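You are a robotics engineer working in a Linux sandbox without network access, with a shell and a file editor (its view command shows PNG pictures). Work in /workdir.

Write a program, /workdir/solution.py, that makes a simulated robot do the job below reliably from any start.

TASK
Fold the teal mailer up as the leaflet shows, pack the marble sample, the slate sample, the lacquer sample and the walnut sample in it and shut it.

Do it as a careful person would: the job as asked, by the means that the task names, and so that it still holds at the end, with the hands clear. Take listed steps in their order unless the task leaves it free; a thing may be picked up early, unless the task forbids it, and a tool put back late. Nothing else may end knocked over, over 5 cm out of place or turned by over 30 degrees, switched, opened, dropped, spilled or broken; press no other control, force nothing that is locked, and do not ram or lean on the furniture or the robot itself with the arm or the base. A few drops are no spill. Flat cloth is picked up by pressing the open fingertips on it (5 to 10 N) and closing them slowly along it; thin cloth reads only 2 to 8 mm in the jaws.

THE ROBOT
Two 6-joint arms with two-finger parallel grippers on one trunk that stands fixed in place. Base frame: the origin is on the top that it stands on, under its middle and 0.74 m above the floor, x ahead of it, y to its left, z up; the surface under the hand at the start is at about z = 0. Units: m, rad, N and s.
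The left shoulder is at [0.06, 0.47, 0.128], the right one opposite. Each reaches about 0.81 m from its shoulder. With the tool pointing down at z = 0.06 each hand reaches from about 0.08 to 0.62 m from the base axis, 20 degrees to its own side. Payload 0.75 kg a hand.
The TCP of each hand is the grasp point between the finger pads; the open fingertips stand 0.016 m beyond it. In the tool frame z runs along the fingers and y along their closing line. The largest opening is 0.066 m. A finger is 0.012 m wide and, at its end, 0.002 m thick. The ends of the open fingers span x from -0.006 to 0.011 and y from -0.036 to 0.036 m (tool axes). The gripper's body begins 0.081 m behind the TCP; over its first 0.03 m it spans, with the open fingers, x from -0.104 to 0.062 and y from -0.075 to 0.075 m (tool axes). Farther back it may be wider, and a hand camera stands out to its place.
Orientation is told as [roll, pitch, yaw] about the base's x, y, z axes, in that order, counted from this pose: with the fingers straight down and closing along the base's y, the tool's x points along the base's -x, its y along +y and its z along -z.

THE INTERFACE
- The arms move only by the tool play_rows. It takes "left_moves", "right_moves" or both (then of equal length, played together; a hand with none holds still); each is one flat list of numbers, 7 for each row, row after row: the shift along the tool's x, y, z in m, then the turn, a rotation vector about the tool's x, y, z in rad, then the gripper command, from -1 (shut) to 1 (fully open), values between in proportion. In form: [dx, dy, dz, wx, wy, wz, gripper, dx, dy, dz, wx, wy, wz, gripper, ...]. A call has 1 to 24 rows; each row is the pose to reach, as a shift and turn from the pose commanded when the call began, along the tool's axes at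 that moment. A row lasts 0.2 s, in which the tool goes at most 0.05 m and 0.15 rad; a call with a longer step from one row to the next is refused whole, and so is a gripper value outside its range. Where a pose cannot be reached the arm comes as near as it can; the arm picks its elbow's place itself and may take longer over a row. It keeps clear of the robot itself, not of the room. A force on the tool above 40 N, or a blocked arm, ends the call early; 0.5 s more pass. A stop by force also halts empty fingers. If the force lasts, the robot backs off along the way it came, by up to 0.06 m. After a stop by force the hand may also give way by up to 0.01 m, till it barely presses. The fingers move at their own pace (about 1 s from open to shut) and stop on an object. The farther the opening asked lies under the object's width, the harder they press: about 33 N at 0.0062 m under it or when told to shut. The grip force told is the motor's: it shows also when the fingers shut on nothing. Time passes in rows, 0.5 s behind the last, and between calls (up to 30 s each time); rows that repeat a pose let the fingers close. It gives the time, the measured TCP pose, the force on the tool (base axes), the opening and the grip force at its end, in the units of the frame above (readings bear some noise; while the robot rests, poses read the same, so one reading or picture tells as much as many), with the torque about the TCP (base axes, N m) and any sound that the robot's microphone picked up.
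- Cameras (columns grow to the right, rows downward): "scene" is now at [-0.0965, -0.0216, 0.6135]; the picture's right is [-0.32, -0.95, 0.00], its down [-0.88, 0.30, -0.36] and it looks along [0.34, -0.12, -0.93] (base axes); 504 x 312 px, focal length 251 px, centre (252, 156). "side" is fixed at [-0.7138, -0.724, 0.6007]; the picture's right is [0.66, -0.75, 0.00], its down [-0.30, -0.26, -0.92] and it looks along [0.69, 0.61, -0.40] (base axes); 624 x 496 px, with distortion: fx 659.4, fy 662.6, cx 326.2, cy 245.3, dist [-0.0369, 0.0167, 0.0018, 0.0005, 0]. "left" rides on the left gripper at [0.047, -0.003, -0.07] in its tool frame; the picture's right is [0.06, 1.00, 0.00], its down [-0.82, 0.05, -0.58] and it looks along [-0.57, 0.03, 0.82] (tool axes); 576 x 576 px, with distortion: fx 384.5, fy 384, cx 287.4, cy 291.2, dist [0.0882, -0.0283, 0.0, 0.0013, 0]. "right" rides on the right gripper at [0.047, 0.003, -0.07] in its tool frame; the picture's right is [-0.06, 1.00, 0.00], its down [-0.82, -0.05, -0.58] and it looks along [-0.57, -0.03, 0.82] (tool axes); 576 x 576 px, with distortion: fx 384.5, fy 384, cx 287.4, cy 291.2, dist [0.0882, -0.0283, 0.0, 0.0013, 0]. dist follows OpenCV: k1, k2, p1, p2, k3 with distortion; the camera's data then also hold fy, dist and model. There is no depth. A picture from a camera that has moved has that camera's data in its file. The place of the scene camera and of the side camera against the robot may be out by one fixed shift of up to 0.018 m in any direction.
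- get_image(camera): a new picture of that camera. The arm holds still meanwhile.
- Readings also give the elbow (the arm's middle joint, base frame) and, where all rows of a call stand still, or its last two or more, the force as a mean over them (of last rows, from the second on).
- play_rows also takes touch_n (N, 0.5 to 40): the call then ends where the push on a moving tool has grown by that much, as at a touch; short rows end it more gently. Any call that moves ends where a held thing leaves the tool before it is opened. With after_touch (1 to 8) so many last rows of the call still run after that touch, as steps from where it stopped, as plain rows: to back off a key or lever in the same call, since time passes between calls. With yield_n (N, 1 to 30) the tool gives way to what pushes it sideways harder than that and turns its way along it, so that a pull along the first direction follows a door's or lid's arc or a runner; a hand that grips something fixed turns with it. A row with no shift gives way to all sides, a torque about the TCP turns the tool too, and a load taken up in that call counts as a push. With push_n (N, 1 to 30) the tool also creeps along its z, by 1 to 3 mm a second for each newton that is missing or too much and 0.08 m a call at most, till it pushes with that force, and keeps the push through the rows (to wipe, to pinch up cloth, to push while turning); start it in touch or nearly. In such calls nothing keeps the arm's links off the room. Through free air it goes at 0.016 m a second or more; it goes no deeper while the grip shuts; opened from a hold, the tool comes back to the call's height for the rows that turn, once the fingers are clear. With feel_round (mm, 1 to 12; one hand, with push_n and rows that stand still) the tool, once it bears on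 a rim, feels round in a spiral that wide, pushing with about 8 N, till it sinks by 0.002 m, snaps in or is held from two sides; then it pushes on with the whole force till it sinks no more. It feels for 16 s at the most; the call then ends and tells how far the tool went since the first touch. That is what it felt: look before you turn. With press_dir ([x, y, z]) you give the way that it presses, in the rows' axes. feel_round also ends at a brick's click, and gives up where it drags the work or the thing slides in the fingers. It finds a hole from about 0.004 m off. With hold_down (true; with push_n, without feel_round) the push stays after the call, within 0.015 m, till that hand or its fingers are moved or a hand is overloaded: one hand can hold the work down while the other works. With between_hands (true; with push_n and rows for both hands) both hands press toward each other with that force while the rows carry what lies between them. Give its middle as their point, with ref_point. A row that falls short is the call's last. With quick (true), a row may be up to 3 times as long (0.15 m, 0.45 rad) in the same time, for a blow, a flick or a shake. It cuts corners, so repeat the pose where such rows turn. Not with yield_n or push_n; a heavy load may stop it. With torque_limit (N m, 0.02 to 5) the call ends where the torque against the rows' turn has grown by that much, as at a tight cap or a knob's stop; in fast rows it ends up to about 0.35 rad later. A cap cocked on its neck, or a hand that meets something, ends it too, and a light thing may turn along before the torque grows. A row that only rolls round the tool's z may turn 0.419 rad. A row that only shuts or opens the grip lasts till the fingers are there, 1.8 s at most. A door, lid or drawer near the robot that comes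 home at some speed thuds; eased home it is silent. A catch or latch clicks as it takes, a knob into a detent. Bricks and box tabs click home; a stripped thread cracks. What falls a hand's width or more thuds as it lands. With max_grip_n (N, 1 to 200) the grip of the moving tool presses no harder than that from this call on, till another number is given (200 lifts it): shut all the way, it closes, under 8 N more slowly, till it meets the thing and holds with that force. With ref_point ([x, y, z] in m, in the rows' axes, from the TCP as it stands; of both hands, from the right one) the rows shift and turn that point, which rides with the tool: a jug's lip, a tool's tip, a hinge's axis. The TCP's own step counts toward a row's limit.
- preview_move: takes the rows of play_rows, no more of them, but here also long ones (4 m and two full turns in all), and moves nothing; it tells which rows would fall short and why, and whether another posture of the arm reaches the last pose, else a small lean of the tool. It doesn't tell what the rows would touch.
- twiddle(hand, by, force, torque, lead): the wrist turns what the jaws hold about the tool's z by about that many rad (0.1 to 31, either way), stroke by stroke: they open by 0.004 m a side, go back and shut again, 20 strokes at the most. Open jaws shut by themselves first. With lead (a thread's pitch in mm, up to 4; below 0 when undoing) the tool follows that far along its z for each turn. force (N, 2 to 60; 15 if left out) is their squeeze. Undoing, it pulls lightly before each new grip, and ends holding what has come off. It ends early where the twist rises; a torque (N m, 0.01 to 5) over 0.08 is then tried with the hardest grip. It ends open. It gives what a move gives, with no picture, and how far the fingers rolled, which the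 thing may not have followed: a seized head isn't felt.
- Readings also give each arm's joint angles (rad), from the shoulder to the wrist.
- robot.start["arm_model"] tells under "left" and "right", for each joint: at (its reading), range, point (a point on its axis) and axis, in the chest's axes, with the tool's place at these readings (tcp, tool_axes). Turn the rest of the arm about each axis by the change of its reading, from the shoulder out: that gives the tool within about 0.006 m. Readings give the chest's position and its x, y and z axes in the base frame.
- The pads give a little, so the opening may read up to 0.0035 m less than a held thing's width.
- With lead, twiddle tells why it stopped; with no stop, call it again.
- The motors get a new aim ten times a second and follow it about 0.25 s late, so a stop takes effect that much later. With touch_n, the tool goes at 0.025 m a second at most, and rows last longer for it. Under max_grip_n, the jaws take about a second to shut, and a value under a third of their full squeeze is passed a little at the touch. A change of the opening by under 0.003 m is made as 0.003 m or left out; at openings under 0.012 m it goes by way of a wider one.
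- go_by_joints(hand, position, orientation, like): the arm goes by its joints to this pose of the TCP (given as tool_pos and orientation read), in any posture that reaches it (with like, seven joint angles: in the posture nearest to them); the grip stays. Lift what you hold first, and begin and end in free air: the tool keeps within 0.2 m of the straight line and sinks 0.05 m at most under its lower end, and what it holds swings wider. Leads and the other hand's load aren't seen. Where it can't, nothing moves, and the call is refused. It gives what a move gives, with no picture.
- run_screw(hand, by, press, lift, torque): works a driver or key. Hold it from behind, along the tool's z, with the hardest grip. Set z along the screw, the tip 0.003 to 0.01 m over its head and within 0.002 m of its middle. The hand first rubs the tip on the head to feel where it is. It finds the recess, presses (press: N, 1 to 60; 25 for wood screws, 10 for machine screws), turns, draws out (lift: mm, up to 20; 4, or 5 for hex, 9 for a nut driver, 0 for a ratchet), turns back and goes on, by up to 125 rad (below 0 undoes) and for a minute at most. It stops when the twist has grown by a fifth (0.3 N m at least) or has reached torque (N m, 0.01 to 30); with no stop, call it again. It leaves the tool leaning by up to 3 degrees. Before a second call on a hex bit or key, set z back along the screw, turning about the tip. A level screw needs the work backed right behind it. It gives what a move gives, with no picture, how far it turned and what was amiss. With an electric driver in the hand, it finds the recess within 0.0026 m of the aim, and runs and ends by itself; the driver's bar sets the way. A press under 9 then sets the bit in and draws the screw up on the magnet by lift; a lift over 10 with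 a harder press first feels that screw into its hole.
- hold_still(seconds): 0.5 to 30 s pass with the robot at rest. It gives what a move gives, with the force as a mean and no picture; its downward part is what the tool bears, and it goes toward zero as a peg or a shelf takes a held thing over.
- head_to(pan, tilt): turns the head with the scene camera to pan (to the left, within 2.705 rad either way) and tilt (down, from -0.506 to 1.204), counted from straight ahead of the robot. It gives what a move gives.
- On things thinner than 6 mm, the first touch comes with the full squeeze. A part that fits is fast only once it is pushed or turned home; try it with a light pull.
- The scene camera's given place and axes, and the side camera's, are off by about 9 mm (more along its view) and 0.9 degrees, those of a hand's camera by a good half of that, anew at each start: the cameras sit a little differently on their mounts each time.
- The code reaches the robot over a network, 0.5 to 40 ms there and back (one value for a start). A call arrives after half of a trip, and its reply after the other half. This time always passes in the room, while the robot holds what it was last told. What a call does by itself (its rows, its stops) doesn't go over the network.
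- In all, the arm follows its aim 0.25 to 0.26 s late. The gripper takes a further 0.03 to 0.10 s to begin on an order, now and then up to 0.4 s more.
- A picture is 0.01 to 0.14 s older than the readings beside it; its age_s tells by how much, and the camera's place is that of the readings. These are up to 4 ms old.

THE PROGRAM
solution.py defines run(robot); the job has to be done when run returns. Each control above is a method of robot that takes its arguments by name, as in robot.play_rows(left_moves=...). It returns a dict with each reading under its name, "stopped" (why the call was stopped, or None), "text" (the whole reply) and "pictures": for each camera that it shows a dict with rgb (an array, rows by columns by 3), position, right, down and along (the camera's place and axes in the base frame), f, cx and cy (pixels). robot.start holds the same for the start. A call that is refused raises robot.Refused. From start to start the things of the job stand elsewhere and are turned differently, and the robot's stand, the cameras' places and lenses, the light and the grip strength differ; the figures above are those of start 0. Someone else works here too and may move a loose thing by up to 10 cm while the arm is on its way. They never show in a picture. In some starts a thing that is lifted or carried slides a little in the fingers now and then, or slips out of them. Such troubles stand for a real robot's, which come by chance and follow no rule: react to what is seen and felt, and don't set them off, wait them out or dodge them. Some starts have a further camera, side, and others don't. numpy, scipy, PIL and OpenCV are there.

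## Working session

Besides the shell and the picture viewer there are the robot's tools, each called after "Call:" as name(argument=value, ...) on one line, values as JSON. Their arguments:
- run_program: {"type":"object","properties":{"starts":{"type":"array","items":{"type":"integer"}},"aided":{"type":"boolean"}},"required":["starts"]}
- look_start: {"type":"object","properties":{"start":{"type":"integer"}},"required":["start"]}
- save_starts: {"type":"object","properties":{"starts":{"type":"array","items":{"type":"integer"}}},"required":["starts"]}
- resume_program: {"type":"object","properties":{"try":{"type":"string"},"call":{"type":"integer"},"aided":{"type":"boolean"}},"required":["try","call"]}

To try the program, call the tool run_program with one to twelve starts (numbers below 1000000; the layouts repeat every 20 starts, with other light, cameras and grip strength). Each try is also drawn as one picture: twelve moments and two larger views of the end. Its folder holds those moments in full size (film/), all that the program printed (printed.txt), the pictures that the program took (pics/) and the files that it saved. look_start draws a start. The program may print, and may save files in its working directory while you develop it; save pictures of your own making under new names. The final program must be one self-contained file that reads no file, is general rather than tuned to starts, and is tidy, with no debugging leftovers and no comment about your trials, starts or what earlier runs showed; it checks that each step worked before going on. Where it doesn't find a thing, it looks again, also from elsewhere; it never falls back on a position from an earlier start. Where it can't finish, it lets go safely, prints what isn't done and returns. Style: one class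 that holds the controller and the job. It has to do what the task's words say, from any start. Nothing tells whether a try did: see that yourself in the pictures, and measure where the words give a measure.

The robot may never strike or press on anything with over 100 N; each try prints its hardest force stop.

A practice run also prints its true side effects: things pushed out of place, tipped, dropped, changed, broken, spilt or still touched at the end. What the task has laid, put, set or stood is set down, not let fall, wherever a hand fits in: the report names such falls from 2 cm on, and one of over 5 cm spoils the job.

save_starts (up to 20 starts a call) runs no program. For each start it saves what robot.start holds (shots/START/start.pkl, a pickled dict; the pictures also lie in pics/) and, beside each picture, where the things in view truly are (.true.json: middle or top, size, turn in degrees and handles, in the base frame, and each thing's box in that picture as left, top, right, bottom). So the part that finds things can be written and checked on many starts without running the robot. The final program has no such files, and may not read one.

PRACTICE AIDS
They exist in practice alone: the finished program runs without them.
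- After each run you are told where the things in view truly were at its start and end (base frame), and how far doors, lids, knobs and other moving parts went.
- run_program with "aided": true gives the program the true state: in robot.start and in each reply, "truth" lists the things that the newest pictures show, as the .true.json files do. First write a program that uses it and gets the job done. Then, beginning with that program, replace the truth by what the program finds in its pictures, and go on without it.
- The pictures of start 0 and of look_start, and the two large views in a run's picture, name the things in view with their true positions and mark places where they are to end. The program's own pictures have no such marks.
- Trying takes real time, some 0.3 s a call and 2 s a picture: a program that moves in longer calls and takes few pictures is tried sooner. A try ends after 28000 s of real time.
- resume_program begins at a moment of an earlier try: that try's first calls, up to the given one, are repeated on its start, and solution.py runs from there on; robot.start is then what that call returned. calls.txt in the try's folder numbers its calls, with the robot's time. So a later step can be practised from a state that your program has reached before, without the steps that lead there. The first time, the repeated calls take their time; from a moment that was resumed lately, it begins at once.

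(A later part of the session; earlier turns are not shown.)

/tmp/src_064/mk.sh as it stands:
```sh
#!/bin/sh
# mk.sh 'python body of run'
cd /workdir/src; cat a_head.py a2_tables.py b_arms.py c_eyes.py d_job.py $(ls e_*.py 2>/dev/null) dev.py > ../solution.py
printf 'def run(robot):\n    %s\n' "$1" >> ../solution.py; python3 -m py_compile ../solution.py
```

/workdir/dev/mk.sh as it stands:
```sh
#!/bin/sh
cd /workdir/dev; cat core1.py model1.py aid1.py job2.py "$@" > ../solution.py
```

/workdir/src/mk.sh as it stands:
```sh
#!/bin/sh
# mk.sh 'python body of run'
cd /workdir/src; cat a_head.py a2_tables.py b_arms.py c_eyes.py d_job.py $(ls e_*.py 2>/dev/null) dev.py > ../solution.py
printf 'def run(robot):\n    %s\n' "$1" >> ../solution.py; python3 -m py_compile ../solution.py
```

```bash
cd /workdir; cat src/d_job.py
```

```text
    # ------------------------------------------------------------------ common moves

    @staticmethod
    def require(condition, trouble):
        if not condition:
            raise RuntimeError(trouble)

    def panel(s, name, angle=None):
        """A panel's transform in the mailer frame, as it stands or at another angle."""
        return unfold(np.eye(4), s.angle if angle is None else {**s.angle, name: angle})[name]

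    def approach(s, h, target, opening, above=FREE, behind=0.):
        """Travel to a stand-off from a pose in the mailer frame, and look from there until the mailer stays put."""
        def standoff():
            return s.box @ shift(above) @ target() @ shift(-behind * Z)

        s.holds[h] = None
        for _ in range(3):
            s.travel(h, standoff(), opening)
            s.look(h)
            if norm(gap(s.arm[h].goal, standoff())[:3]) < .02:
                return s.box @ target()
        raise RuntimeError('the mailer does not stay where it is seen')

    def park(s, h):
        s.holds[h] = None
        s.travel(h, attitude(array([.3, .44 * SIDE[h], .2]), 0, 0, -90), s.arm[h].opening)

    def press_on(s, h, spot, way, force, opening=0., above=.04 * Z):
        """Hold the mailer down with the fingertips."""
        goal = s.approach(h, lambda: touching(mm(*spot), Z, *way, opening), opening, above)
        s.bear(h, goal, force)
        s.holds[h] = 'pressing'

    def lift_off(s, h):
        s.move_by(h, .045 * Z)
        s.holds[h] = None

    def slide(s, target, forces, rounds=4):
        """Drag the mailer with the hands that press on it; one hand can only shift it, two can also turn it."""
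        before = {h: -s.arm[h].load[2] for h in forces}
        for _ in range(rounds):
            if len(forces) == 1:
                target = pose(s.box[:3, :3], target[:3, 3])
            way = gap(s.box, target)
            if norm(way[:2]) < .008 and abs(way[5]) < .05:
                break
            end, paths = blend(s.box, target, 1.2), {}
            count = 2 + int(max(norm(way[:3]) / .012, abs(way[5]) / .05))
            for h, force in forces.items():
                start = shift(gap(s.arm[h].goal, s.where(h))[:3] * (1, 1, 0)) @ s.arm[h].goal
                spot = at(inverse(s.box) @ start, TIP)
                pulls = [at(blend(s.box, end, (k + 1) / count), spot) - at(s.box, spot) for k in range(count)]
                load = force * (.6 * pulls[-1] / max(norm(pulls[-1]), .01) - Z)
                paths[h] = [(shift(pull) @ start, None, load) for pull in pulls]
                paths[h].append((paths[h][-1][0], None, -force * Z))
            s.play(**paths)
            s.expect_box(target, .004 + .15 * norm(way[:2]) + .03 * abs(way[5]))
            s.look()
        for h in forces:
            s.lean_on(h, before[h])

    def grip_front_wall(s, h):
        """Take the upright front wall from above: a hold that also carries and turns the mailer."""
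        if s.holds[h] == 'front wall':
            return
        v, tilt = (50, 12) if h == 'left' else (-42, 28)
        goal = s.approach(h, lambda: attitude(mm(-61.3, v, 33), tilt, -90 * SIDE[h], 90 * SIDE[h]), .05, .06 * Z)
        s.reach(h, goal)
        s.jaws(h, 0)
        s.expect('front wall', 90, 3)
        s.look()
        s.holds[h] = 'front wall'

    def carry(s, h, target, force):
        """Move the mailer by its front wall, then press it down."""
        way = gap(s.box, target)
        if norm(way[:2]) > .006 or abs(way[5]) > .04:
            s.reach(h, target @ inverse(s.box) @ s.where(h), load=-Z, step=.015)
            s.expect_box(target, .005)
            s.look()
        s.lean_on(h, force)

    def pry(s, h, name, edge, way, push, top, attempt):
        """Lift a flat flap by the friction of one fingertip on its cut edge, so that it stays a little raised."""
        panel, edge = PANELS[name], mm(*edge, 0)
        inward = panel.inward
        radius = (panel.hinge - edge) @ inward

        def finger_at(point):
            return attitude(point, *way, -(JAW / 2 + .001) * np.cos(rad(way[2])))

        start = s.approach(h, lambda: finger_at(edge - .012 * inward), JAW, .035 * Z)
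        edge[2], axes = s.bear(h, start, 5), s.box[:3, :3]
        for depth in mm(-7, -5, -3, -1, 1, 3)[:4 + attempt]:
            s.go(h, s.box @ finger_at(edge + depth * inward), load=axes @ (push * inward - 5 * Z), step=.005)
            s.dwelt(h, 'slid')  # dev
            if norm(s.last[f'{h}_wrist_force']) > 27:
                break
        edge, rows = edge + depth * inward, []
        for angle in rad(np.arange(0, top + 1, 2)):
            out, up = Z * np.sin(angle) - inward * np.cos(angle), Z * np.cos(angle) + inward * np.sin(angle)
            load = axes @ (push * (.2 * min(1, 3 * angle) * up - out))
            rows.append((s.box @ finger_at(edge + (inward + out) * radius), None, load))
        s.play(**{h: rows})
        s.move_by(h, -.025 * inward)
        s.expect(name, .33 * top, 10)
        s.look(h)

    def pushing(s, name, angle, rest, behind=0.):
        """Row for shut fingertips that hold a flap at an angle from its outer face, against its spring."""
        panel, frame = PANELS[name], s.panel(name, angle)
        u, v, *way = ramp(angle, PUSHES[name])
        point = at(frame, mm(u, v, -behind))
        point[2] = max(point[2], .006)
        bend = np.clip(angle - rest, 0, max(0, .42 * angle + 5))
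        force = CREASE * panel.length * rad(bend) / abs((panel.hinge - mm(u, v, 0)) @ panel.inward)
        return s.box @ touching(point, -frame[:3, 2], *way), None, s.box[:3, :3] @ frame[:3, 2] * force

    def overbend(s, h, name, start, top, back):
        """Push a flap far past its place and dwell there, so that the crease sets; then ease it back."""
        rest, set_ = s.angle[name], .63 * top - 4.5
        s.play(**{h: [s.pushing(name, angle, rest) for angle in np.linspace(start, top, 2 + int((top - start) / 6))]})
        for _ in range(2):
            s.insist(h)
            s.wait(4.5)
        s.dwelt(h, name)  # dev
        s.play(**{h: [s.pushing(name, angle, set_) for angle in np.linspace(top, set_ + back, 8)]})
        s.expect(name, set_, 8)

    def sweep(s, h, name, top):
        """Fold in an ear or a wing that stands upright."""
        def behind_flap():
            return inverse(s.box) @ s.pushing(name, s.angle[name], 90, 12 if 'ear' in name else 16)[0]

        goal = s.approach(h, behind_flap, 0, behind=.06)
        s.reach(h, goal @ shift(-.03 * Z))
        s.go(h, goal, step=.012)
        s.play(**{h: [s.pushing(name, s.angle[name], 90, 6)]})
        s.overbend(h, name, s.angle[name], top, 24)
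        s.draw_back(h, .075, step=.008)
        if s.holds[OTHER[h]] == 'front wall':
            s.expect('back wall', s.angle['back wall'], 5)
        s.look(h)

    # ------------------------------------------------------------------ finding the mailer

    def find_mailer(s):
        for pan in (.1, .5, -.3, .1):
            s.note(s.robot.head_to(pan=pan, tilt=1.2))
            view = s.snap('scene')
            s.expect_box(place(.15, .1, 0), .1)
            x, y, yaw = s.search(view, (.25, .35, np.pi))
            s.expect_box(place(x, y, deg(yaw)), .02)
            s.absorb([view], .001)
            if s.agreement['scene'] > .6:
                return
        raise RuntimeError('the mailer is not to be seen')

    def viewpoint(s, target, distance, way):
        """Tool pose from which the hand's camera looks at a point."""
        return attitude(target, *way) @ shift(TIP - mm(47, 0, -70) - distance * array([-.57, 0, .82]))

    def calibrate(s, h, count=7):
        """Look at the blank from unlike postures, which shows the joints' offsets and how the camera sits."""
        room, found = s.clearance(h, .04), []
        for _ in range(400):
            u, v, distance, *way = s.chance.uniform((-.06, -.1, .22, 0, -75, -180), (.2, .16, .3, 60, 75, 180))
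            way[1] -= 90 * SIDE[h]
            goal = s.viewpoint(at(s.box, (u, v * SIDE[h], 0)), distance, way)
            q, miss = s.posture(h, goal)
            camera_low = at(goal, mm(47, 0, -70))[2] < .16
            if miss < .001 and room(q, JAW) > .035 and abs(q[3]) < 1.5 and abs(q[5]) < 2.6 and not camera_low:
                found.append((goal, q * (3, 2, 2, 1, 1.5, .7)))
            if len(found) == 30:
                break
        s.require(len(found) >= count, 'no room to look at the mailer')
        chosen = [max(found, key=lambda one: one[0][2, 3])]
        while len(chosen) < count:
            chosen.append(max(found, key=lambda one: min(norm(one[1] - other[1]) for other in chosen)))
        for goal, _ in chosen:
            s.travel(h, goal, JAW)
            s.go(h, goal)
            s.look(h, drift=.0002)
        s.park(h)

    # ------------------------------------------------------------------ back and front wall

    def press_floor(s):
        s.press_on('left', (-15, -10, 3), (42, -10 - deg(s.state[PLACE][2]), -90), 10, .06)

    def lay_straight(s):
        """Bring the blank to where the right hand gets at its back ear; the left hand stays on it."""
        target = place(.08, .2, 0)
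        s.press_floor()
        for _ in range(3):
            askew = deg(s.state[PLACE][2])
            if abs(askew) < 5:
                break
            s.press_on('right', (185, -100, 3), (42, 68 - askew, -90), 8)
            s.slide(target, {'left': 6, 'right': 9}, 1)
            s.lift_off('right')
        s.slide(target, {'left': 8})
        s.lean_on('left', 13)

    @staticmethod
    def ear_grip(wall, ear, slant_, finger=0.):
        """The right hand's hold on the right back ear, in the mailer frame."""
        frame = unfold(np.eye(4), {'back wall': wall, 'right back ear': ear})['right back ear']
        along = array([-np.sin(rad(slant_)), np.cos(rad(slant_)), 0])
        return frame @ tool(mm(104, -113, 1.5), along, Z, TIP + Y * finger)

    def take_back_ear(s):
        for attempt in range(3):
            if s.angle['right back ear'] < 12:
                s.pry('right', 'right back ear', (92, -151), (49, 112, 0), 5, 52, attempt)
        s.require(s.angle['right back ear'] >= 12, 'the back ear does not lift')
        lower = JAW / 2 + .002
        s.reach('right', s.box @ attitude(mm(104, -170, 4), 47, 112, 0, .001 - lower), opening=JAW)
        s.go('right', s.box @ attitude(mm(104, -122, 4), 47, 112, 0, .001 - lower), step=.008)
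        s.go('right', s.box @ s.ear_grip(0, 52, 15, -lower), step=.008)
        shares = (.85, .7, .55, .4, .25, .1, 0, 0, 0)
        s.play(right=[(s.box @ s.ear_grip(0, 52, 15, -share * lower), share * JAW, None) for share in shares])

    def swing_back_wall(s, first, last, rest, way, end=None):
        """Turn the back wall by its ear; with an end pose, both hands also drag the mailer there."""
        start, target = s.box, s.box if end is None else end
        holder, drag = inverse(start) @ s.arm['left'].goal, gap(start, target)[:3]
        paths, count = {h: [] for h in HANDS}, 3 + int(max(abs(last - first) / 5, norm(drag) / .01))
        for share in np.linspace(0, 1, count):
            angle, box = first + (last - first) * share, blend(start, target, share)
            axes, pull = (box @ s.panel('back wall', angle))[:3, :3], drag / max(norm(drag), .02) * (share < 1)
            bend = np.clip(angle - rest, 0, .43 * angle + 6) * np.interp(angle, (125, 150), (1, 1.3))
            push = CREASE * PANELS['back wall'].length * rad(bend) / .052 * (axes @ (-.5, 0, 1))
            paths['left'].append((box @ holder, None, 7 * (.6 * pull - Z)))
            paths['right'].append((box @ s.ear_grip(angle, *ramp(angle, way)), None, push + 2 * pull))
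        s.play(**({'right': paths['right']} if end is None else paths))
        s.expect('back wall', last, 7)
        s.expect('right back ear', ramp(last, way)[0], 7)

    def raise_back_wall(s):
        rest = s.angle['back wall']
        if rest > 78:
            return
        if rest < 25:
            s.lay_straight()
            s.take_back_ear()
        else:
            def ear():
                return s.ear_grip(s.angle['back wall'], s.angle['right back ear'], ramp(rest, EAR_RISING)[1])

            s.press_floor()
            s.reach('right', s.approach('right', ear, .04, behind=.05))
            s.jaws('right', 0)
        s.swing_back_wall(rest, 90, rest, EAR_RISING)
        s.look()
        s.require(s.angle['back wall'] > 65, 'the back wall does not come up with its ear')
        s.swing_back_wall(90, 52, 50, EAR_FOLDING)
        target = place(.205, .205, 0)
        s.swing_back_wall(52, 52, 50, EAR_FOLDING, target)
        s.expect_box(target, .008)
        s.look()
        s.lift_off('left')
        s.press_on('left', (-108, -50, 3), (44, 0, 180), 12)
        s.swing_back_wall(52, 156, 50, EAR_FOLDING)
        s.wait(9)
        s.dwelt('right', 'back wall')  # dev
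        s.swing_back_wall(156, 92, 95, [(90, -15, 40), (157, -41, 42)])
        s.expect('left back ear', -16, 8)
        s.look()
        # The ear has been bent backwards; bend it forwards again.
        s.play(right=[(s.box @ s.ear_grip(90, ear, 38), None, FREE) for ear in range(-10, 60, 8)])
        s.wait(4)
        s.play(right=[(s.box @ s.ear_grip(90, ear, 38), None, FREE) for ear in (46, 38, 30)])
        s.let_go('right', .03, .05)
        s.move_by('right', -.05 * Y, opening=0)
        s.expect('back wall', 86, 5)
        s.expect('right back ear', 19, 8)
        s.look('right')
        s.require(s.angle['back wall'] > 72, 'the back wall does not stay up')

    def raise_front_wall(s):
        name, target = 'front wall', place(.25, .21, 0)
        if s.angle[name] > 76:
            return
        if s.angle[name] < 45 and norm(gap(s.box, target)[:2]) > .02:
            if s.holds['left'] != 'pressing':
                s.press_floor()
            s.slide(target, {'left': 8})
        s.press_on('right', (5, -112, 3), (42, 85, 0), 22, above=mm(0, -40, 40))
        if s.holds['left'] == 'pressing':
            s.lift_off('left')
        for attempt in range(3):
            if s.angle[name] < 7:
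                s.pry('left', name, (-123, -72), (54, -6, 180), 9, 50, attempt)
        s.require(s.angle[name] >= 7, 'the front wall does not lift')
        start = max(5, s.angle[name] - 20)
        before = shift(s.box[:3, :3] @ mm(-22, 0, 0)) @ s.pushing(name, start, 90)[0]
        if norm(gap(s.arm['left'].goal, before)[:3]) > .12:
            s.travel('left', shift(.03 * Z) @ before)
        s.reach('left', before, opening=0)
        s.overbend('left', name, start, 145, -8)
        s.move_by('left', mm(-30, 0, 50))
        for side in HANDS:
            s.expect(f'{side} front ear', -15, 8)
        s.look('left')
        s.require(s.angle['front wall'] > 72, 'the front wall does not stay up')

    # ------------------------------------------------------------------ ears and side walls

    def hold_for(s, h, target):
        """Let the other hand hold the mailer, at a place where this hand can work on its own side."""
        other = OTHER[h]
        if s.holds[other] == 'pressing':
            s.lift_off(other)
        if s.holds[h] == 'front wall':
            s.let_go(h, .04, .07)
            s.park(h)
        s.grip_front_wall(other)
        if s.holds[h] == 'pressing':
            s.move_by(h, mm(0, 30 * SIDE[h], 40))
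            s.holds[h] = None
        s.carry(other, target, 15 if other == 'left' else 18)

    def fold_ears(s, h):
        s.hold_for(h, place(.255, .208, 0) if h == 'right' else place(.25, .085, -1))
        for name, top in ((f'{h} back ear', 150), (f'{h} front ear', 143)):
            for attempt in range(2):
                if s.angle[name] < 80:
                    s.sweep(h, name, top + 6 * attempt)
            s.require(s.angle[name] > 70, f'the {name} does not stay in')

    def straighten_back_wall(s, h):
        """Push the back wall upright by a lid wing, so that its ear lies flat under the side wall."""
        name, sign = f'{h} lid wing', SIDE[h]

        def behind(wall):
            frame = unfold(np.eye(4), {**s.angle, 'back wall': wall})[name]
            return touching(at(frame, mm(185, sign * 120, -3)), -frame[:3, 2], 62, -sign * 78, 180)

        s.go(h, s.approach(h, lambda: behind(s.angle['back wall'] - 7), 0, mm(0, sign * 55, 0)), learn=False)
        s.go(h, s.box @ behind(94), step=.015, repeat=3)
        s.go(h, s.box @ behind(78), step=.008)
        s.move_by(h, mm(0, sign * 40, 0))
        s.expect('back wall', 86, 4)
        s.look(h)

    def rolling(s, h, outer, top, inner, reach, tilt, forward, opening, inward, down):
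        """Row for a finger that pushes on a side wall, given the angles of its three folds."""
        sign, total = SIDE[h], outer + top + inner

        def way(angle):
            return array([0, sign * np.cos(rad(angle)), np.sin(rad(angle))])

        hinge, normal = mm(-10 - (tilt - 2) / 5.3, sign * 98.3, 1.5), way(total + 90)
        point = hinge + (63 * way(outer) + 6.8 * way(outer + top) + reach * way(total) - 1.5 * normal) / 1000
        point -= normal * (58 - reach) / 1000 * np.tan(rad(max(0, 110 - tilt - total)))
        along = slant(tilt, -90 * sign) * np.cos(rad(forward)) + X * np.sin(rad(forward))
        closing, opening = slant(tilt + 90, -90 * sign), opening / 1000
        if outer == 90 and tilt < 54:
            opening = min(opening, ((hinge - point)[1] * sign + .002) / abs(closing[1]))
        goal = s.box @ tool(point, along, -sign * closing, TIP - sign * Y * opening / 2)
        return goal, opening, s.box[:3, :3] @ (0, -sign * inward, -down)

    def roll(s, h, table):
        for a, b in zip(table, table[1:]):
            s.play(**{h: [s.rolling(h, *knot) for knot in np.linspace(a, b, 7)[1:]]})
            s.dwelt(h, str(b[:3]))  # dev

    def expect_side(s, h, angles, spread):
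        for name, angle in zip(('outer wall', 'wall top', 'inner wall'), angles):
            s.expect(f'{h} {name}', angle, spread)

    def start_side(s, h):
        """Get under the flat side wall and crease it upward, so that it stays half raised."""
        sign, inner = SIDE[h], f'{h} inner wall'
        if s.angle[inner] < 12:
            s.hold_for(h, place(.255, .212, 0) if h == 'right' else place(.25, .09, -10))
            for attempt in range(3):
                if s.angle[inner] < 12:
                    s.pry(h, inner, (-22, sign * 228), (49, -90 * sign, 90 + 90 * sign), 5, 64, attempt)
            s.require(s.angle[inner] >= 12, f'the {inner} does not lift')
            s.move_by(h, mm(-20, sign * 10, 0))
        s.hold_for(h, ROLLING_PLACE[h])
        if s.angle['back wall'] < 81:
            s.straighten_back_wall(h)
        under = s.approach(h, lambda: attitude(mm(-20, sign * 212, 8), 45, -90 * sign, 90 + 90 * sign), 0,
                           mm(0, sign * 25, 35))
        s.reach(h, shift(s.box[:3, :3] @ mm(0, sign * 25, 0)) @ under)
        s.go(h, under, step=.008)
        s.roll(h, SIDE_RISING)
        s.wait(3)
        s.go(h, s.rolling(h, 15, 0, 26, 42, 45, 0, 0, 0, 0)[0], load=FREE, step=.02)
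        s.expect_side(h, (36, 0, 26), 8)
        s.look(h)
        s.require(s.angle[f'{h} outer wall'] > 20, f'the {h} wall does not come up')

    def roll_side(s, h):
        """Push the side wall upright and its top over the ears."""
        first, opening, _ = s.rolling(h, *SIDE_CORNER[0])
        outside = shift(s.box[:3, :3] @ mm(0, SIDE[h] * 10, 0)) @ first
        if norm(gap(s.arm[h].goal, outside)[3:]) > .3:
            s.travel(h, outside, opening)
        s.go(h, outside, opening)
        s.reach(h, first)
        s.roll(h, SIDE_CORNER)
        s.wait(8)
        s.expect_side(h, (90, 90, 36), 5)
        s.look()

    def pinch_side(s, h):
        """Pinch the inner wall against the outer one, rocking so that its tabs clear the floor and drop into it."""
        upright = s.rolling(h, *SIDE_UPRIGHT)[0]

        def rocked(angle, rise):
            return shift(Z * rise / 1000) @ turn(s.box[:3, 0], -SIDE[h] * rad(angle), at(upright, TIP)) @ upright

        for _ in range(4):
            s.play(**{h: [(rocked(angle, angle / 5), 0, Z * angle / 5) for angle in (0, 0, 2, 5, 8, 11, 14, 16, 16)]})
            s.dwelt(h, 'pinched')  # dev
            if s.width(h) < .0145:
                s.play(**{h: [(rocked(angle, 0), 0, FREE) for angle in (11, 6, 2, 2)]})
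                s.dwelt(h, 'level')  # dev
            if s.clicks < 2 and s.width(h) < .0094:
                # A light grip that slides down drags the inner wall with it.
                s.play(**{h: [(rocked(0, -down), .0065, -Z * down) for down in (0, 0, 2, 4, 6, 8, 10, 10)]})
                s.dwelt(h, 'dragged')  # dev
            if s.clicks >= 2:
                break
            s.go(h, s.arm[h].goal, s.width(h) + .006, FREE, repeat=1)
            s.go(h, upright)
        s.go(h, upright, .04, FREE, repeat=2)
        s.draw_back(h, .06)

    def fold_side(s, h):
        outer = f'{h} outer wall'
        if s.angle[outer] < 20:
            s.start_side(h)
        if s.clicks < 2:
            s.hold_for(h, ROLLING_PLACE[h])
            if s.angle[outer] < 80:
                s.roll_side(h)
                s.roll(h, SIDE_PINCH)
            else:
                s.reach(h, s.approach(h, lambda: inverse(s.box) @ s.rolling(h, *SIDE_UPRIGHT)[0], .04, behind=.06))
            s.pinch_side(h)
        if s.clicks < 2:
            s.expect_side(h, (72, 70, 80), 18)
            s.look(h)
            s.require(s.angle[outer] > 80, f'the {h} wall springs open again')
            s.expect_side(h, (90, 78, 101), 2)
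            s.press_on(h, (-20, SIDE[h] * 95, 65), (18, -90 * SIDE[h], 90 * SIDE[h]), 18)
            s.lift_off(h)
        s.require(s.clicks >= 2, f'the tabs of the {h} wall have not clicked')
        for name, angle in (('outer wall', 90), ('wall top', 82), ('inner wall', 98), ('back ear', 90), ('front ear', 90)):
            s.lock(f'{h} {name}', angle)
        s.look(h)
        s.clicks = 0
```

```bash
cd /workdir; cat src/e_a_samples.py src/e_lid.py src/e_run.py src/dev.py
```

```text
    # ------------------------------------------------------------------ samples

    def stands_out(s, view, poses, margin):
        """How well a block at each pose (x, y, yaw) differs from what is round it, and its tone against that."""
        camera, middle, way = s.camera_pose(view, s.state), poses[:, :1] + 1j * poses[:, 1:2], np.exp(1j * poses[:, 2:])

        def tones(spots, height):
            flat = middle + spots * way
            points = np.dstack([flat.real, flat.imag, .005 + height + 0 * flat.real])
            return sample(view.tones, project(view, camera, points)[0])

        far = (((complex(*camera[:2, 3]) - middle) / way - BLOCK_RIM) / BLOCK_SIDES).real < 0
        inside = np.hstack([tones(.55 * BLOCK_RIM, BLOCK[2]), tones(BLOCK_RIM - margin * BLOCK_SIDES, BLOCK[2] * far)])
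        outside = tones(BLOCK_RIM + margin * BLOCK_SIDES, BLOCK[2] * far)
        tone = np.median(inside[:, :16], axis=1, keepdims=True)
        contrast = np.median(outside, axis=1, keepdims=True) - tone
        telling = contrast / (inside.var(1, keepdims=True) + outside.var(1, keepdims=True) + .004)

        def unlike(points):
            return (dot(points - tone, telling) / (dot(contrast, telling) + .2)).clip(0, 1).mean(1)

        plain = (contrast[:, 0, :2].max(1) / .3).clip(0, 1)
        on_wood = ((outside[..., 1] > .3).mean(1) / .6).clip(0, 1)
        return (unlike(outside) - unlike(inside)) * plain * on_wood * (tone[:, 0, 2] > -.2), -contrast[:, 0]

    def blocks(s, camera, middle, reach):
        """The sample-sized blocks that a camera shows within some reach of a place, the plainest first."""
        view, found = s.snap(camera), []
        red, green, blue = np.moveaxis(np.log(view.rgb + 20), 2, 0)
        view.tones = np.dstack([green, 2 * (red - blue), 2 * (red - green)])
        steps = np.arange(-reach, reach + .001, .006)
        poses = np.stack(np.meshgrid(middle[0] + steps, middle[1] + steps, rad([0, 30, 60])), -1).reshape(-1, 3)
        rough = np.concatenate([s.stands_out(view, part, .009)[0] for part in np.array_split(poses, 9)])
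        while len(found) < 8 and rough.max() > .3:
            best = poses[[rough.argmax()]] + np.outer(rad([0, 90]), Z)
            rough[norm(poses[:, :2] - best[0, :2], axis=1) < .035] = 0
            for share in (1, .5, .2):
                tried = np.resize(best, (400, 3)) + s.chance.uniform(-1, 1, (400, 3)) * (.008, .008, .4) * share
                best = tried[np.argsort(-s.stands_out(view, tried, .003)[0])[:10]]
            (x, y, yaw), ((score,), (tone,)) = best[0], s.stands_out(view, best[:1], .007)
            found.append(SimpleNamespace(middle=array([x, y, 0]), yaw=deg(yaw), score=score, tone=tone))
        s.sighted(view, found)  # dev
        return sorted((block for block in found if block.score > .62), key=lambda block: -block.score)

    def find_samples(s):
        """The samples that are still to be packed, by name; the hand looks too if the head does not see them all."""
        names, found = [name for name in SAMPLES if name not in s.packed], []
        for spot in (None, (.1, -.25, 0), (.3, -.15, 0), (.12, -.05, 0)):
            if spot and len(found) < len(names):
                s.travel('right', s.viewpoint(array(spot), .3, (0, 20, -90)), JAW)
            if len(found) < len(names):
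                for block in s.blocks('right', spot, .15) if spot else s.blocks('scene', (.18, -.1), .33):
                    if all(norm(block.middle - other) > .03 for other in s.mirages + [one.middle for one in found]):
                        found.append(block)
        misfit = [[norm(block.tone - SAMPLES[name]) ** 2 - 3 * block.score for block in found] for name in names]
        return {names[row]: found[column] for row, column in zip(*linear_sum_assignment(misfit))}

    def choose_grasp(s, block, others):
        """The quarter turn and tilt at which the right hand has most room round a sample."""
        room = s.clearance('right', -1)

        def merit(quarter, tilt):
            goal = attitude(block.middle + .01 * Z, tilt, block.yaw + 90 * quarter, 90)
            q, miss = s.posture('right', goal)
            tips = at(goal, TIP + np.outer((1, -1), Y) * JAW / 2)
            crowding = max([0] + [.036 - norm(tips - other.middle - .01 * Z, axis=1).min() for other in others])
            return min(room(q, JAW), .03) - miss - 2 * crowding - .012 * (quarter % 2) - abs(tilt - 5) / 5000

        return max(((quarter, tilt) for quarter in range(4) for tilt in (0, 12, -12, 22, 32)), key=lambda one: merit(*one))

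    def pick(s, block, others):
        """Take a sample by two opposite sides; tells the hand's tilt against it."""
        quarter, tilt = s.choose_grasp(block, others)
        heading = block.yaw + 90 * quarter

        def grasp():
            turned = (block.yaw + 90 * quarter - heading + 45) % 90 - 45
            return shift((.003 + abs(tilt) / 10000 - .009) * Z) @ attitude(block.middle + .009 * Z, tilt, heading + turned, 90)

        s.travel('right', grasp() @ shift(-.09 * Z), JAW)
        for behind in (.09, .04):
            s.reach('right', grasp() @ shift(-behind * Z))
            seen = s.blocks('right', block.middle, .02)
            if not seen:
                s.mirages += [block.middle] * (block.score < .75)
                raise RuntimeError('the sample is not where it was seen')
            block = seen[0]
        s.reach('right', grasp() @ shift(-.03 * Z))
        s.go('right', grasp(), step=.008, learn=False)
        height = s.where('right')[2, 3] - grasp()[2, 3]
        s.require(height < .011, 'the fingers have come down on something')
        s.go('right', shift((max(height, 0) + .002) * Z) @ grasp(), learn=False)
        s.jaws('right', 0)
        s.dwelt('right', 'took q%d t%d h%.1f' % (quarter, tilt, height * 1000))  # dev
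        s.require(.034 < s.width('right') < .053, 'the sample is not in the jaws')
        s.carrying = True
        s.go('right', shift(.07 * Z) @ s.arm['right'].goal, step=.02, learn=False)
        return tilt

    def put(s, tilt, back, left):
        """Set the sample down in a corner of the mailer; by the lid the hand has to lean."""
        width, lean, above = s.width('right'), 24 * back, mm(-20 * back, 0, 90)
        half = (BLOCK[0] + BLOCK[1] - width) / 2
        point = array([.055 - half if back else half - .043, .035 if left else -.036, .008 + .004 * left])
        point[2] += half * np.sin(rad(abs(lean - tilt)))
        goal = s.approach('right', lambda: turn(X, rad(9 * left), point) @ attitude(point, lean, 0, 90), 0, above)
        s.reach('right', shift(.7 * s.box[:3, :3] @ above) @ goal)
        s.go('right', goal, step=.012, learn=False)
        s.dwelt('right', 'put')  # dev
        s.carrying = False
        s.jaws('right', width + .009)
        s.move_by('right', above, step=.02)

    def contents(s):
        """Park the right hand and tell which spots over the mailer's floor show something else than teal."""
        s.park('right')
        view = s.snap('scene')
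        s.absorb([view], .003)
        pixels = project(view, s.camera_pose(view, s.state), at(s.box, FLOOR_SPOTS))[0]
        return tealness(sample(view.rgb, pixels)) < .2

    def make_room(s):
        s.hold_for('left', place(.24, .07, 0))
        s.let_go('right')
        s.park('left')
        for name in ('front wall', 'back wall'):
            s.lock(name, 90)
        s.filled = s.contents()

    def pack(s, name):
        def arrived():
            filled = s.contents()
            s.counted(filled)  # dev
            if filled.sum() > s.filled.sum() + .4 * BLOCK[0] * BLOCK[1] / .004 ** 2:
                s.filled = filled
                s.packed.append(name)
            return name in s.packed

        if s.fetching == name and arrived():
            return
        s.fetching, lying = name, s.find_samples()
        s.require(name in lying, f'the {name} sample is not to be seen')
        tilt = s.pick(lying.pop(name), lying.values())
        corners = [(back, left) for back in (True, False) for left in (True, False)]

        def taken(corner):
            middle = mm(33 if corner[0] else -20, 35 if corner[1] else -35, 0)
            return s.filled[(abs(FLOOR_SPOTS - middle) < .02)[:, :2].all(1)].mean().round(1).clip(.2)

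        s.put(tilt, *min(corners, key=taken))
        s.require(arrived(), f'the {name} sample is not in the mailer')

    # ------------------------------------------------------------------ lid

    def grip_lid(s, h):
        """Take the upright lid from above, so that it stands still while a wing is folded."""
        def top():
            u = at(s.panel('lid'), mm(238, 0, 1.5))[0]
            return attitude(array([u, 0 if h == 'left' else -.012, .185]), 10 if h == 'left' else 25, -90 * SIDE[h], 90)

        s.reach(h, s.approach(h, top, .05, behind=.09))
        s.jaws(h, 0)
        s.lean_on(h, 9)
        s.holds[h] = 'lid'
        s.look()

    def fold_wing(s, h):
        name, other = f'{h} lid wing', OTHER[h]
        if s.angle[name] >= 74:
            return
        s.park(h)
        s.grip_lid(other)
        for top in (145, 152):
            if s.angle[name] < 74:
                s.sweep(h, name, top)
        s.let_go(other, .04, .09)
        s.holds[other] = None
        s.require(s.angle[name] > 65, f'the {name} does not stay in')

    def steady(s):
        if s.holds['right'] != 'pressing':
            s.park('left')
            s.press_on('right', (-38, -94, 65), (35, 90, 90), 10)

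    def crease_tuck(s):
        """Fold the tuck flap over, only so far that it keeps the spring that holds the lid shut."""
        def grip(angle):
            along = -array([np.cos(rad(35)), np.sin(rad(35)), 0])
            return s.panel('tuck flap', angle) @ tool(mm(270, 20, 1.5), along, -Z)

        def row(angle, rest):
            force = CREASE * PANELS['tuck flap'].length * rad(np.clip(angle - rest, 0, .42 * angle + 5)) / .12
            return s.box @ grip(angle), 0, s.box[:3, 0] * force

        if s.angle['tuck flap'] > 45:
            return
        s.steady()
        s.reach('left', s.approach('left', lambda: grip(s.angle['tuck flap']), .05, behind=.06))
        s.jaws('left', 0)
        first = s.angle['tuck flap']
        s.play(left=[row(angle, first) for angle in np.linspace(first, 95, 17)])
        s.wait(8)
        s.dwelt('left', 'tuck')  # dev
        s.play(left=[row(angle, 55) for angle in np.linspace(95, 55, 8)])
        s.let_go('left', .03, .06)
        s.expect('tuck flap', 55, 8)
        s.look('left')
        s.require(s.angle['tuck flap'] > 40, 'the tuck flap does not stay bent')

    @staticmethod
    def astride(point, tilt, finger):
        """The left hand over the lid's edge, one finger before it and one behind, in the mailer frame."""
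        closing = array([np.cos(rad(tilt)), 0, np.sin(rad(tilt))])
        return tool(point, np.cross(Y, closing) * np.cos(rad(12)) - Y * np.sin(rad(12)), closing, TIP + finger * Y)

    def forking(s, lid, tuck, tilt, reach, forward, down):
        """Row for one finger on the tuck flap and one on the lid: the opening sets the angle between the two."""
        frames = unfold(np.eye(4), {'back wall': 90, 'lid': lid, 'tuck flap': tuck})
        point, normal = at(frames['tuck flap'], mm(244.1 + reach, 10, 0)), frames['lid'][:3, 2]
        opening = (at(frames['lid'], mm(200, 0, 0)) - point) @ normal / (slant(tilt + 90, 0) @ normal)
        return s.box @ s.astride(point, tilt, -opening / 2), opening, s.box[:3, :3] @ (forward, 0, -down)

    def shut_lid(s):
        def resting():
            lid = s.angle['lid'] + s.angle['back wall'] - 90
            return lid, s.angle['tuck flap'], *ramp(lid, LID_CLOSING)[1:3], 0, 0

        if s.angle['lid'] > 84:
            return
        s.steady()
        opening = s.forking(*resting())[1] + .008
        goal = s.approach('left', lambda: inverse(s.box) @ s.forking(*resting())[0], opening, .05 * Z)
        s.reach('left', shift(.012 * Z) @ goal)
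        start = np.clip(resting()[0], 0, 45)
        bent = start, *ramp(start, LID_CLOSING)
        knots = [resting(), (start, 90, *bent[2:]), bent] + [knot for knot in LID_CLOSING if knot[0] > start]
        for a, b in zip(knots, knots[1:]):
            s.play(left=[s.forking(*knot) for knot in np.linspace(a, b, 7)[1:]])
            s.dwelt('left', '%.0f %.0f' % b[:2])  # dev
            if b[0] == 46:
                s.draw_back('right', .08)
                s.holds['right'] = None
        s.press_lid()

    def press_lid(s):
        """With the tuck flap inside, take the finger off it and push the lid down with the other one."""
        def lid(angle):
            return unfold(np.eye(4), {'back wall': 90, 'lid': angle})['lid']

        first, _, tilt = LID_CLOSING[-1][:3]
        arm, rows = s.arm['left'], []
        spot = at(inverse(s.box @ lid(first)) @ arm.goal, TIP + Y * arm.opening / 2)
        for angle in np.linspace(first, 92, 14):
            lean, opening = ramp(angle, [(first, tilt, arm.opening), (76, 0, JAW)])
            rows.append((s.box @ s.astride(at(lid(angle), spot), lean, opening / 2), opening, -5 * Z))
        s.play(left=rows)
        s.lean_on('left', 12)
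        s.wait(8)
        s.dwelt('left', 'down')  # dev
        s.move_by('left', .08 * Z, step=.008)
        for name, angle, spread in (('lid', 80, 18), ('tuck flap', 85, 12)):
            s.expect(name, angle, spread)
        s.look('left')
        s.require(s.angle['lid'] > 84, 'the lid does not stay shut')

    # ------------------------------------------------------------------ the job

    def withdraw(s):
        """Set down or let go of whatever the hands have, and draw them back from it."""
        for h in HANDS:
            s.resync(h)
        if s.carrying:
            s.carrying = False
            s.go('right', shift((.012 - at(s.where('right'), TIP)[2]) * Z) @ s.where('right'), step=.01, learn=False)
        for h in sorted(HANDS, key=lambda hand: s.holds[hand] is not None):
            s.holds[h] = None
            if at(s.where(h), TIP)[2] < .19 or norm(gap(s.where(h), s.box)[:2]) < .15:
                s.let_go(h, min(JAW, s.width(h) + .02), .06)

    def regroup(s, hinges):
        """After a mishap, get clear and see afresh how the flaps that were worked on stand."""
        s.withdraw()
        for name in set(hinges) - s.locked:
            s.expect(name, (s.angle[name] + 45) / 2, 30)
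        s.look(*HANDS, drift=.008)
        for h in HANDS:
            s.park(h)
        s.look()

    def attempt(s, words, step, arguments=(), hinges=()):
        for count in range(4):
            try:
                if count:
                    s.regroup(hinges)
                step(*arguments)
                return True
            except (RuntimeError, s.robot.Refused) as trouble:
                print(f'Trying to {words}: {trouble}.')
        return False

    def finish(s):
        s.withdraw()
        for h in HANDS:
            s.park(h)

    def steps(s):
        """What is to be done: its words, the method, its arguments, and the hinges that it moves."""
        yield 'find the mailer', s.find_mailer
        for h in HANDS:
            yield f'calibrate the {h} arm', s.calibrate, [h]
        yield 'raise the back wall', s.raise_back_wall, [], ['back wall', 'right back ear']
        yield 'raise the front wall', s.raise_front_wall, [], ['front wall']
        for h in ('right', 'left'):
            yield f'fold in the {h} ears', s.fold_ears, [h], [f'{h} back ear', f'{h} front ear']
            yield f'fold the {h} wall', s.fold_side, [h], [f'{h} outer wall', f'{h} wall top', f'{h} inner wall']
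        yield 'bring the mailer to the samples', s.make_room
        for name in SAMPLES:
            yield f'pack the {name} sample', s.pack, [name]
        for h in HANDS:
            yield f'fold in the {h} lid wing', s.fold_wing, [h], [f'{h} lid wing']
        yield 'crease the tuck flap', s.crease_tuck, [], ['tuck flap']
        yield 'shut the lid', s.shut_lid, [], ['lid', 'tuck flap']

    def do_job(s):
        waiting = list(s.steps())
        while waiting and s.attempt(*waiting[0]):
            waiting.pop(0)
        s.attempt('take the hands away', s.finish)
        print('Not done: ' + '; '.join(step[0] for step in waiting) + '.' if waiting else 'The mailer is packed and shut.')


import builtins, pickle, os, sys, time, traceback
np.set_printoptions(precision=1, suppress=True, linewidth=200)
_log = open('log.txt', 'w'); _looks = open('looks.pkl', 'wb')
def print(*a): builtins.print(*a, file=_log, flush=True)
def short(n): return ''.join(w[:2] if w in ('wall', 'wing') else w[0] for w in n.split())
def true_box(T, ang):
    m = T['teal mailer']; F = unfold(np.eye(4), ang); P = [((0, 0), m['centre'])]
    for n, p in PANELS.items():
        t = T.get('teal mailer ' + n)
        if t and 'ear' not in n and 'wing' not in n and (p.parent == 'floor' or p.parent in ang and abs(ang[p.parent]) < 1 and abs(ang.get(PANELS[p.parent].parent, 0)) < 1 and abs(ang.get('back wall', 9)) < 1): P.append((at(F[n], p.hinge)[:2], t['pivot']))
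    a = array([complex(*p[0]) for p in P]); b = array([complex(*p[1][:2]) for p in P])
    r = ((b - b.mean()) * np.conj(a - a.mean())).sum() + .001 * np.exp(1j * rad(m['yaw'] + 90)); r /= abs(r); o = b.mean() - r * a.mean()
    return place(o.real, o.imag, deg(np.angle(r)))
EXTRA = dict(locked=set(), fetching=None, filled=None, mirages=[])
class Dev(MailerPacker):
    VERBOSE = False
    def __init__(s, robot, resume=None):
        s.n = 0; s.T = {}; s.shots = []; s.fresh = {}; s.shown = {}
        if resume: s.__dict__.update(EXTRA); s.__dict__.update(pickle.load(open('/workdir/runs/%s/state_%s.pkl' % resume, 'rb'))); s.robot = robot; [setattr(a, 'effort', 1.) for a in s.arm.values() if not hasattr(a, 'effort')]
        else: MailerPacker.__init__(s, robot)
    def note(s, reply):
        s.n += 1; MailerPacker.note(s, reply)
        for l in reply['text'].split('\n'):
            if re.search('^heard|stopped|short by', l): print('  !!', s.n, s.who(), l.replace('; the commanded pose is now the measured one', '').replace('out of reach, approached as far as the arm can', 'short')[:150])
    def picture(s, c):
        reply = s.robot.get_image(camera=c); s.n += 1; p = reply['pictures'][c]
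        s.fresh.update({t['name']: t for t in reply.get('truth', [])})
        s.shots.append((s.n, c, {k: v for k, v in p.items() if k != 'rgb'}, {k: v for k, v in s.last.items() if k not in ('pictures', 'truth', 'text', 'arm_model')}))
        return p
    def who(s):
        f = sys._getframe(1); names = []
        while f:
            n = f.f_code.co_name
            if n not in ('who', 'note', 'send', 'play', 'look', 'absorb', 'fitted', 'go', 'dwelt', 'routed', 'run', 'attempt', 'do_job', 'go_on', '<lambda>', 'travel') and f.f_globals is globals(): names.append(n)
            f = f.f_back
        return '<'.join(names[:2])
    def routed(s, h, least, first, last):
        if least[0] > .5 or s.VERBOSE: print('  route', s.who(), h, 'cost %.1f ends %.0f %.0f' % (least[0], first * 1000, last * 1000))
    def hand(s, h):
        T = s.where(h); e = gap(s.arm[h].goal, T)
        return '%s tip %s err %s F %.0f w %.1f' % (h[0], at(inverse(s.box), at(T, TIP)) * 1000, s.box[:3, :3].T @ e[:3] * 1000, norm(s.last[h + '_wrist_force']), s.width(h) * 1000)
    def truth(s):
        T, s.fresh = s.fresh, {}; s.T.update(T)
        ang = {n[12:]: t['now'] for n, t in T.items() if 'now' in t and n.startswith('teal mailer')}
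        return T, ang, true_box(T, ang) if 'teal mailer' in T else None
    def dwelt(s, h, tag):
        if not s.VERBOSE: return print('  at', s.n, tag, s.hand(h))
        for c in ('scene', h): s.picture(c)
        s.shots = []; T, ang, B = s.truth(); ch = {short(n): a for n, a in ang.items() if abs(a - s.shown.get(n, 0)) > 2}; s.shown.update(ang)
        print('  at', s.n, tag, s.hand(h), ch, 'box', B is not None and gap(s.box, B)[[0, 1, 5]] * (1000, 1000, 57.3))
    def absorb(s, views, drift):
        prior = dict(state=s.state.copy(), doubt=s.doubt.copy(), angle=dict(s.angle), box=s.box, seen={h: s.arm[h].seen_at for h in HANDS}, drift=drift); t0 = time.process_time()
        MailerPacker.absorb(s, views, drift)
        T, ang, B = s.truth()
        pickle.dump(dict(prior=prior, shots=s.shots[-len(views):], truth=(ang, B), who=s.who(), post=s.state.copy(), n=s.n), _looks); _looks.flush(); s.shots = []
        e = gap(B, s.box)[[0, 1, 5]] * (1000, 1000, 57.3) if B is not None else '?'
        ch = ' '.join('%s %.0f(%+.0f)' % (short(n), a, s.angle[n] - a) for n, a in ang.items() if abs(a - s.shown.get(n, 0)) > 3 or abs(s.angle[n] - a) > 5)
        s.shown.update({n: a for n, a in ang.items() if abs(a - s.shown.get(n, 0)) > 3}); tilt = T.get('teal mailer', {}).get('tilt')
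        print('L', s.n, s.who(), (s.state[PLACE] * (1000, 1000, 57.3)).round().astype(int), 'e', e, ' '.join('%s%.0f' % (c[0], 100 * a) for c, a in s.agreement.items()), ch, 'TILT %s' % tilt if tilt else '')
    def fitted(s, views, best): pass
    def sighted(s, view, found):
        T, s.fresh = s.fresh, {}; s.T.update(T); s.shots = []; out = ''
        S = {n: t for n, t in s.T.items() if n.endswith('sample')}
        for b in sorted(found, key=lambda b: -b.score)[:5]:
            n = min(S, key=lambda n: norm(b.middle[:2] - S[n]['centre'][:2])) if S else None; e = (b.middle[:2] - S[n]['centre'][:2]) * 1000 if S else array([99, 99])
            out += ' %s%.0f (%.0f %.0f y%.0f)' % (n[0], b.score * 100, *e, (b.yaw - S[n]['yaw'] + 90) % 180 - 90) if norm(e) < 30 else ' ?%.0f' % (b.score * 100)
        print('B', s.n, view.camera, out)
    def counted(s, filled):
        print('  filled %.2f' % (filled.sum() / 125), ' '.join('%s%s t%s' % (n[0], (at(inverse(s.box), t['centre']) * 1000).round(), t['tilt']) for n, t in s.T.items() if n.endswith('sample') and norm(at(inverse(s.box), t['centre'])) < .11))
    def bear(s, h, goal, force):
        z = MailerPacker.bear(s, h, goal, force); print('  bear', s.who(), 'z %.1f' % (z * 1000), s.hand(h)); return z
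    def mark(s, name):
        s.wait(.5)
        d = {k: v for k, v in s.__dict__.items() if k not in ('robot', 'steps', 'finish')}; d['last'] = {k: v for k, v in s.last.items() if k != 'pictures'}
        pickle.dump(d, open('state_%s.pkl' % name, 'wb')); print('MARK', name, 'call', s.n, 't', s.last['time_s'])
    def attempt(s, words, step, *rest):
        ok = MailerPacker.attempt(s, words, step, *rest); s.mark(re.sub(r'\W+', '_', words)); return ok
    def go_on(s, first='', last=None):
        steps = list(s.steps()); i = [first in w[0] for w in steps].index(True); j = [last in w[0] for w in steps].index(True) + 1 if last else 99
        s.steps = lambda: steps[i:j]
        if last: s.finish = lambda: 0
        try: s.do_job()
        except Exception: print('CRASH', traceback.format_exc())
```

```bash
cd /workdir; src/mk.sh "Dev(robot).go_on()"; tail -3 solution.py
```

```text
        except Exception: print('CRASH', traceback.format_exc())
def run(robot):
    Dev(robot).go_on()
```

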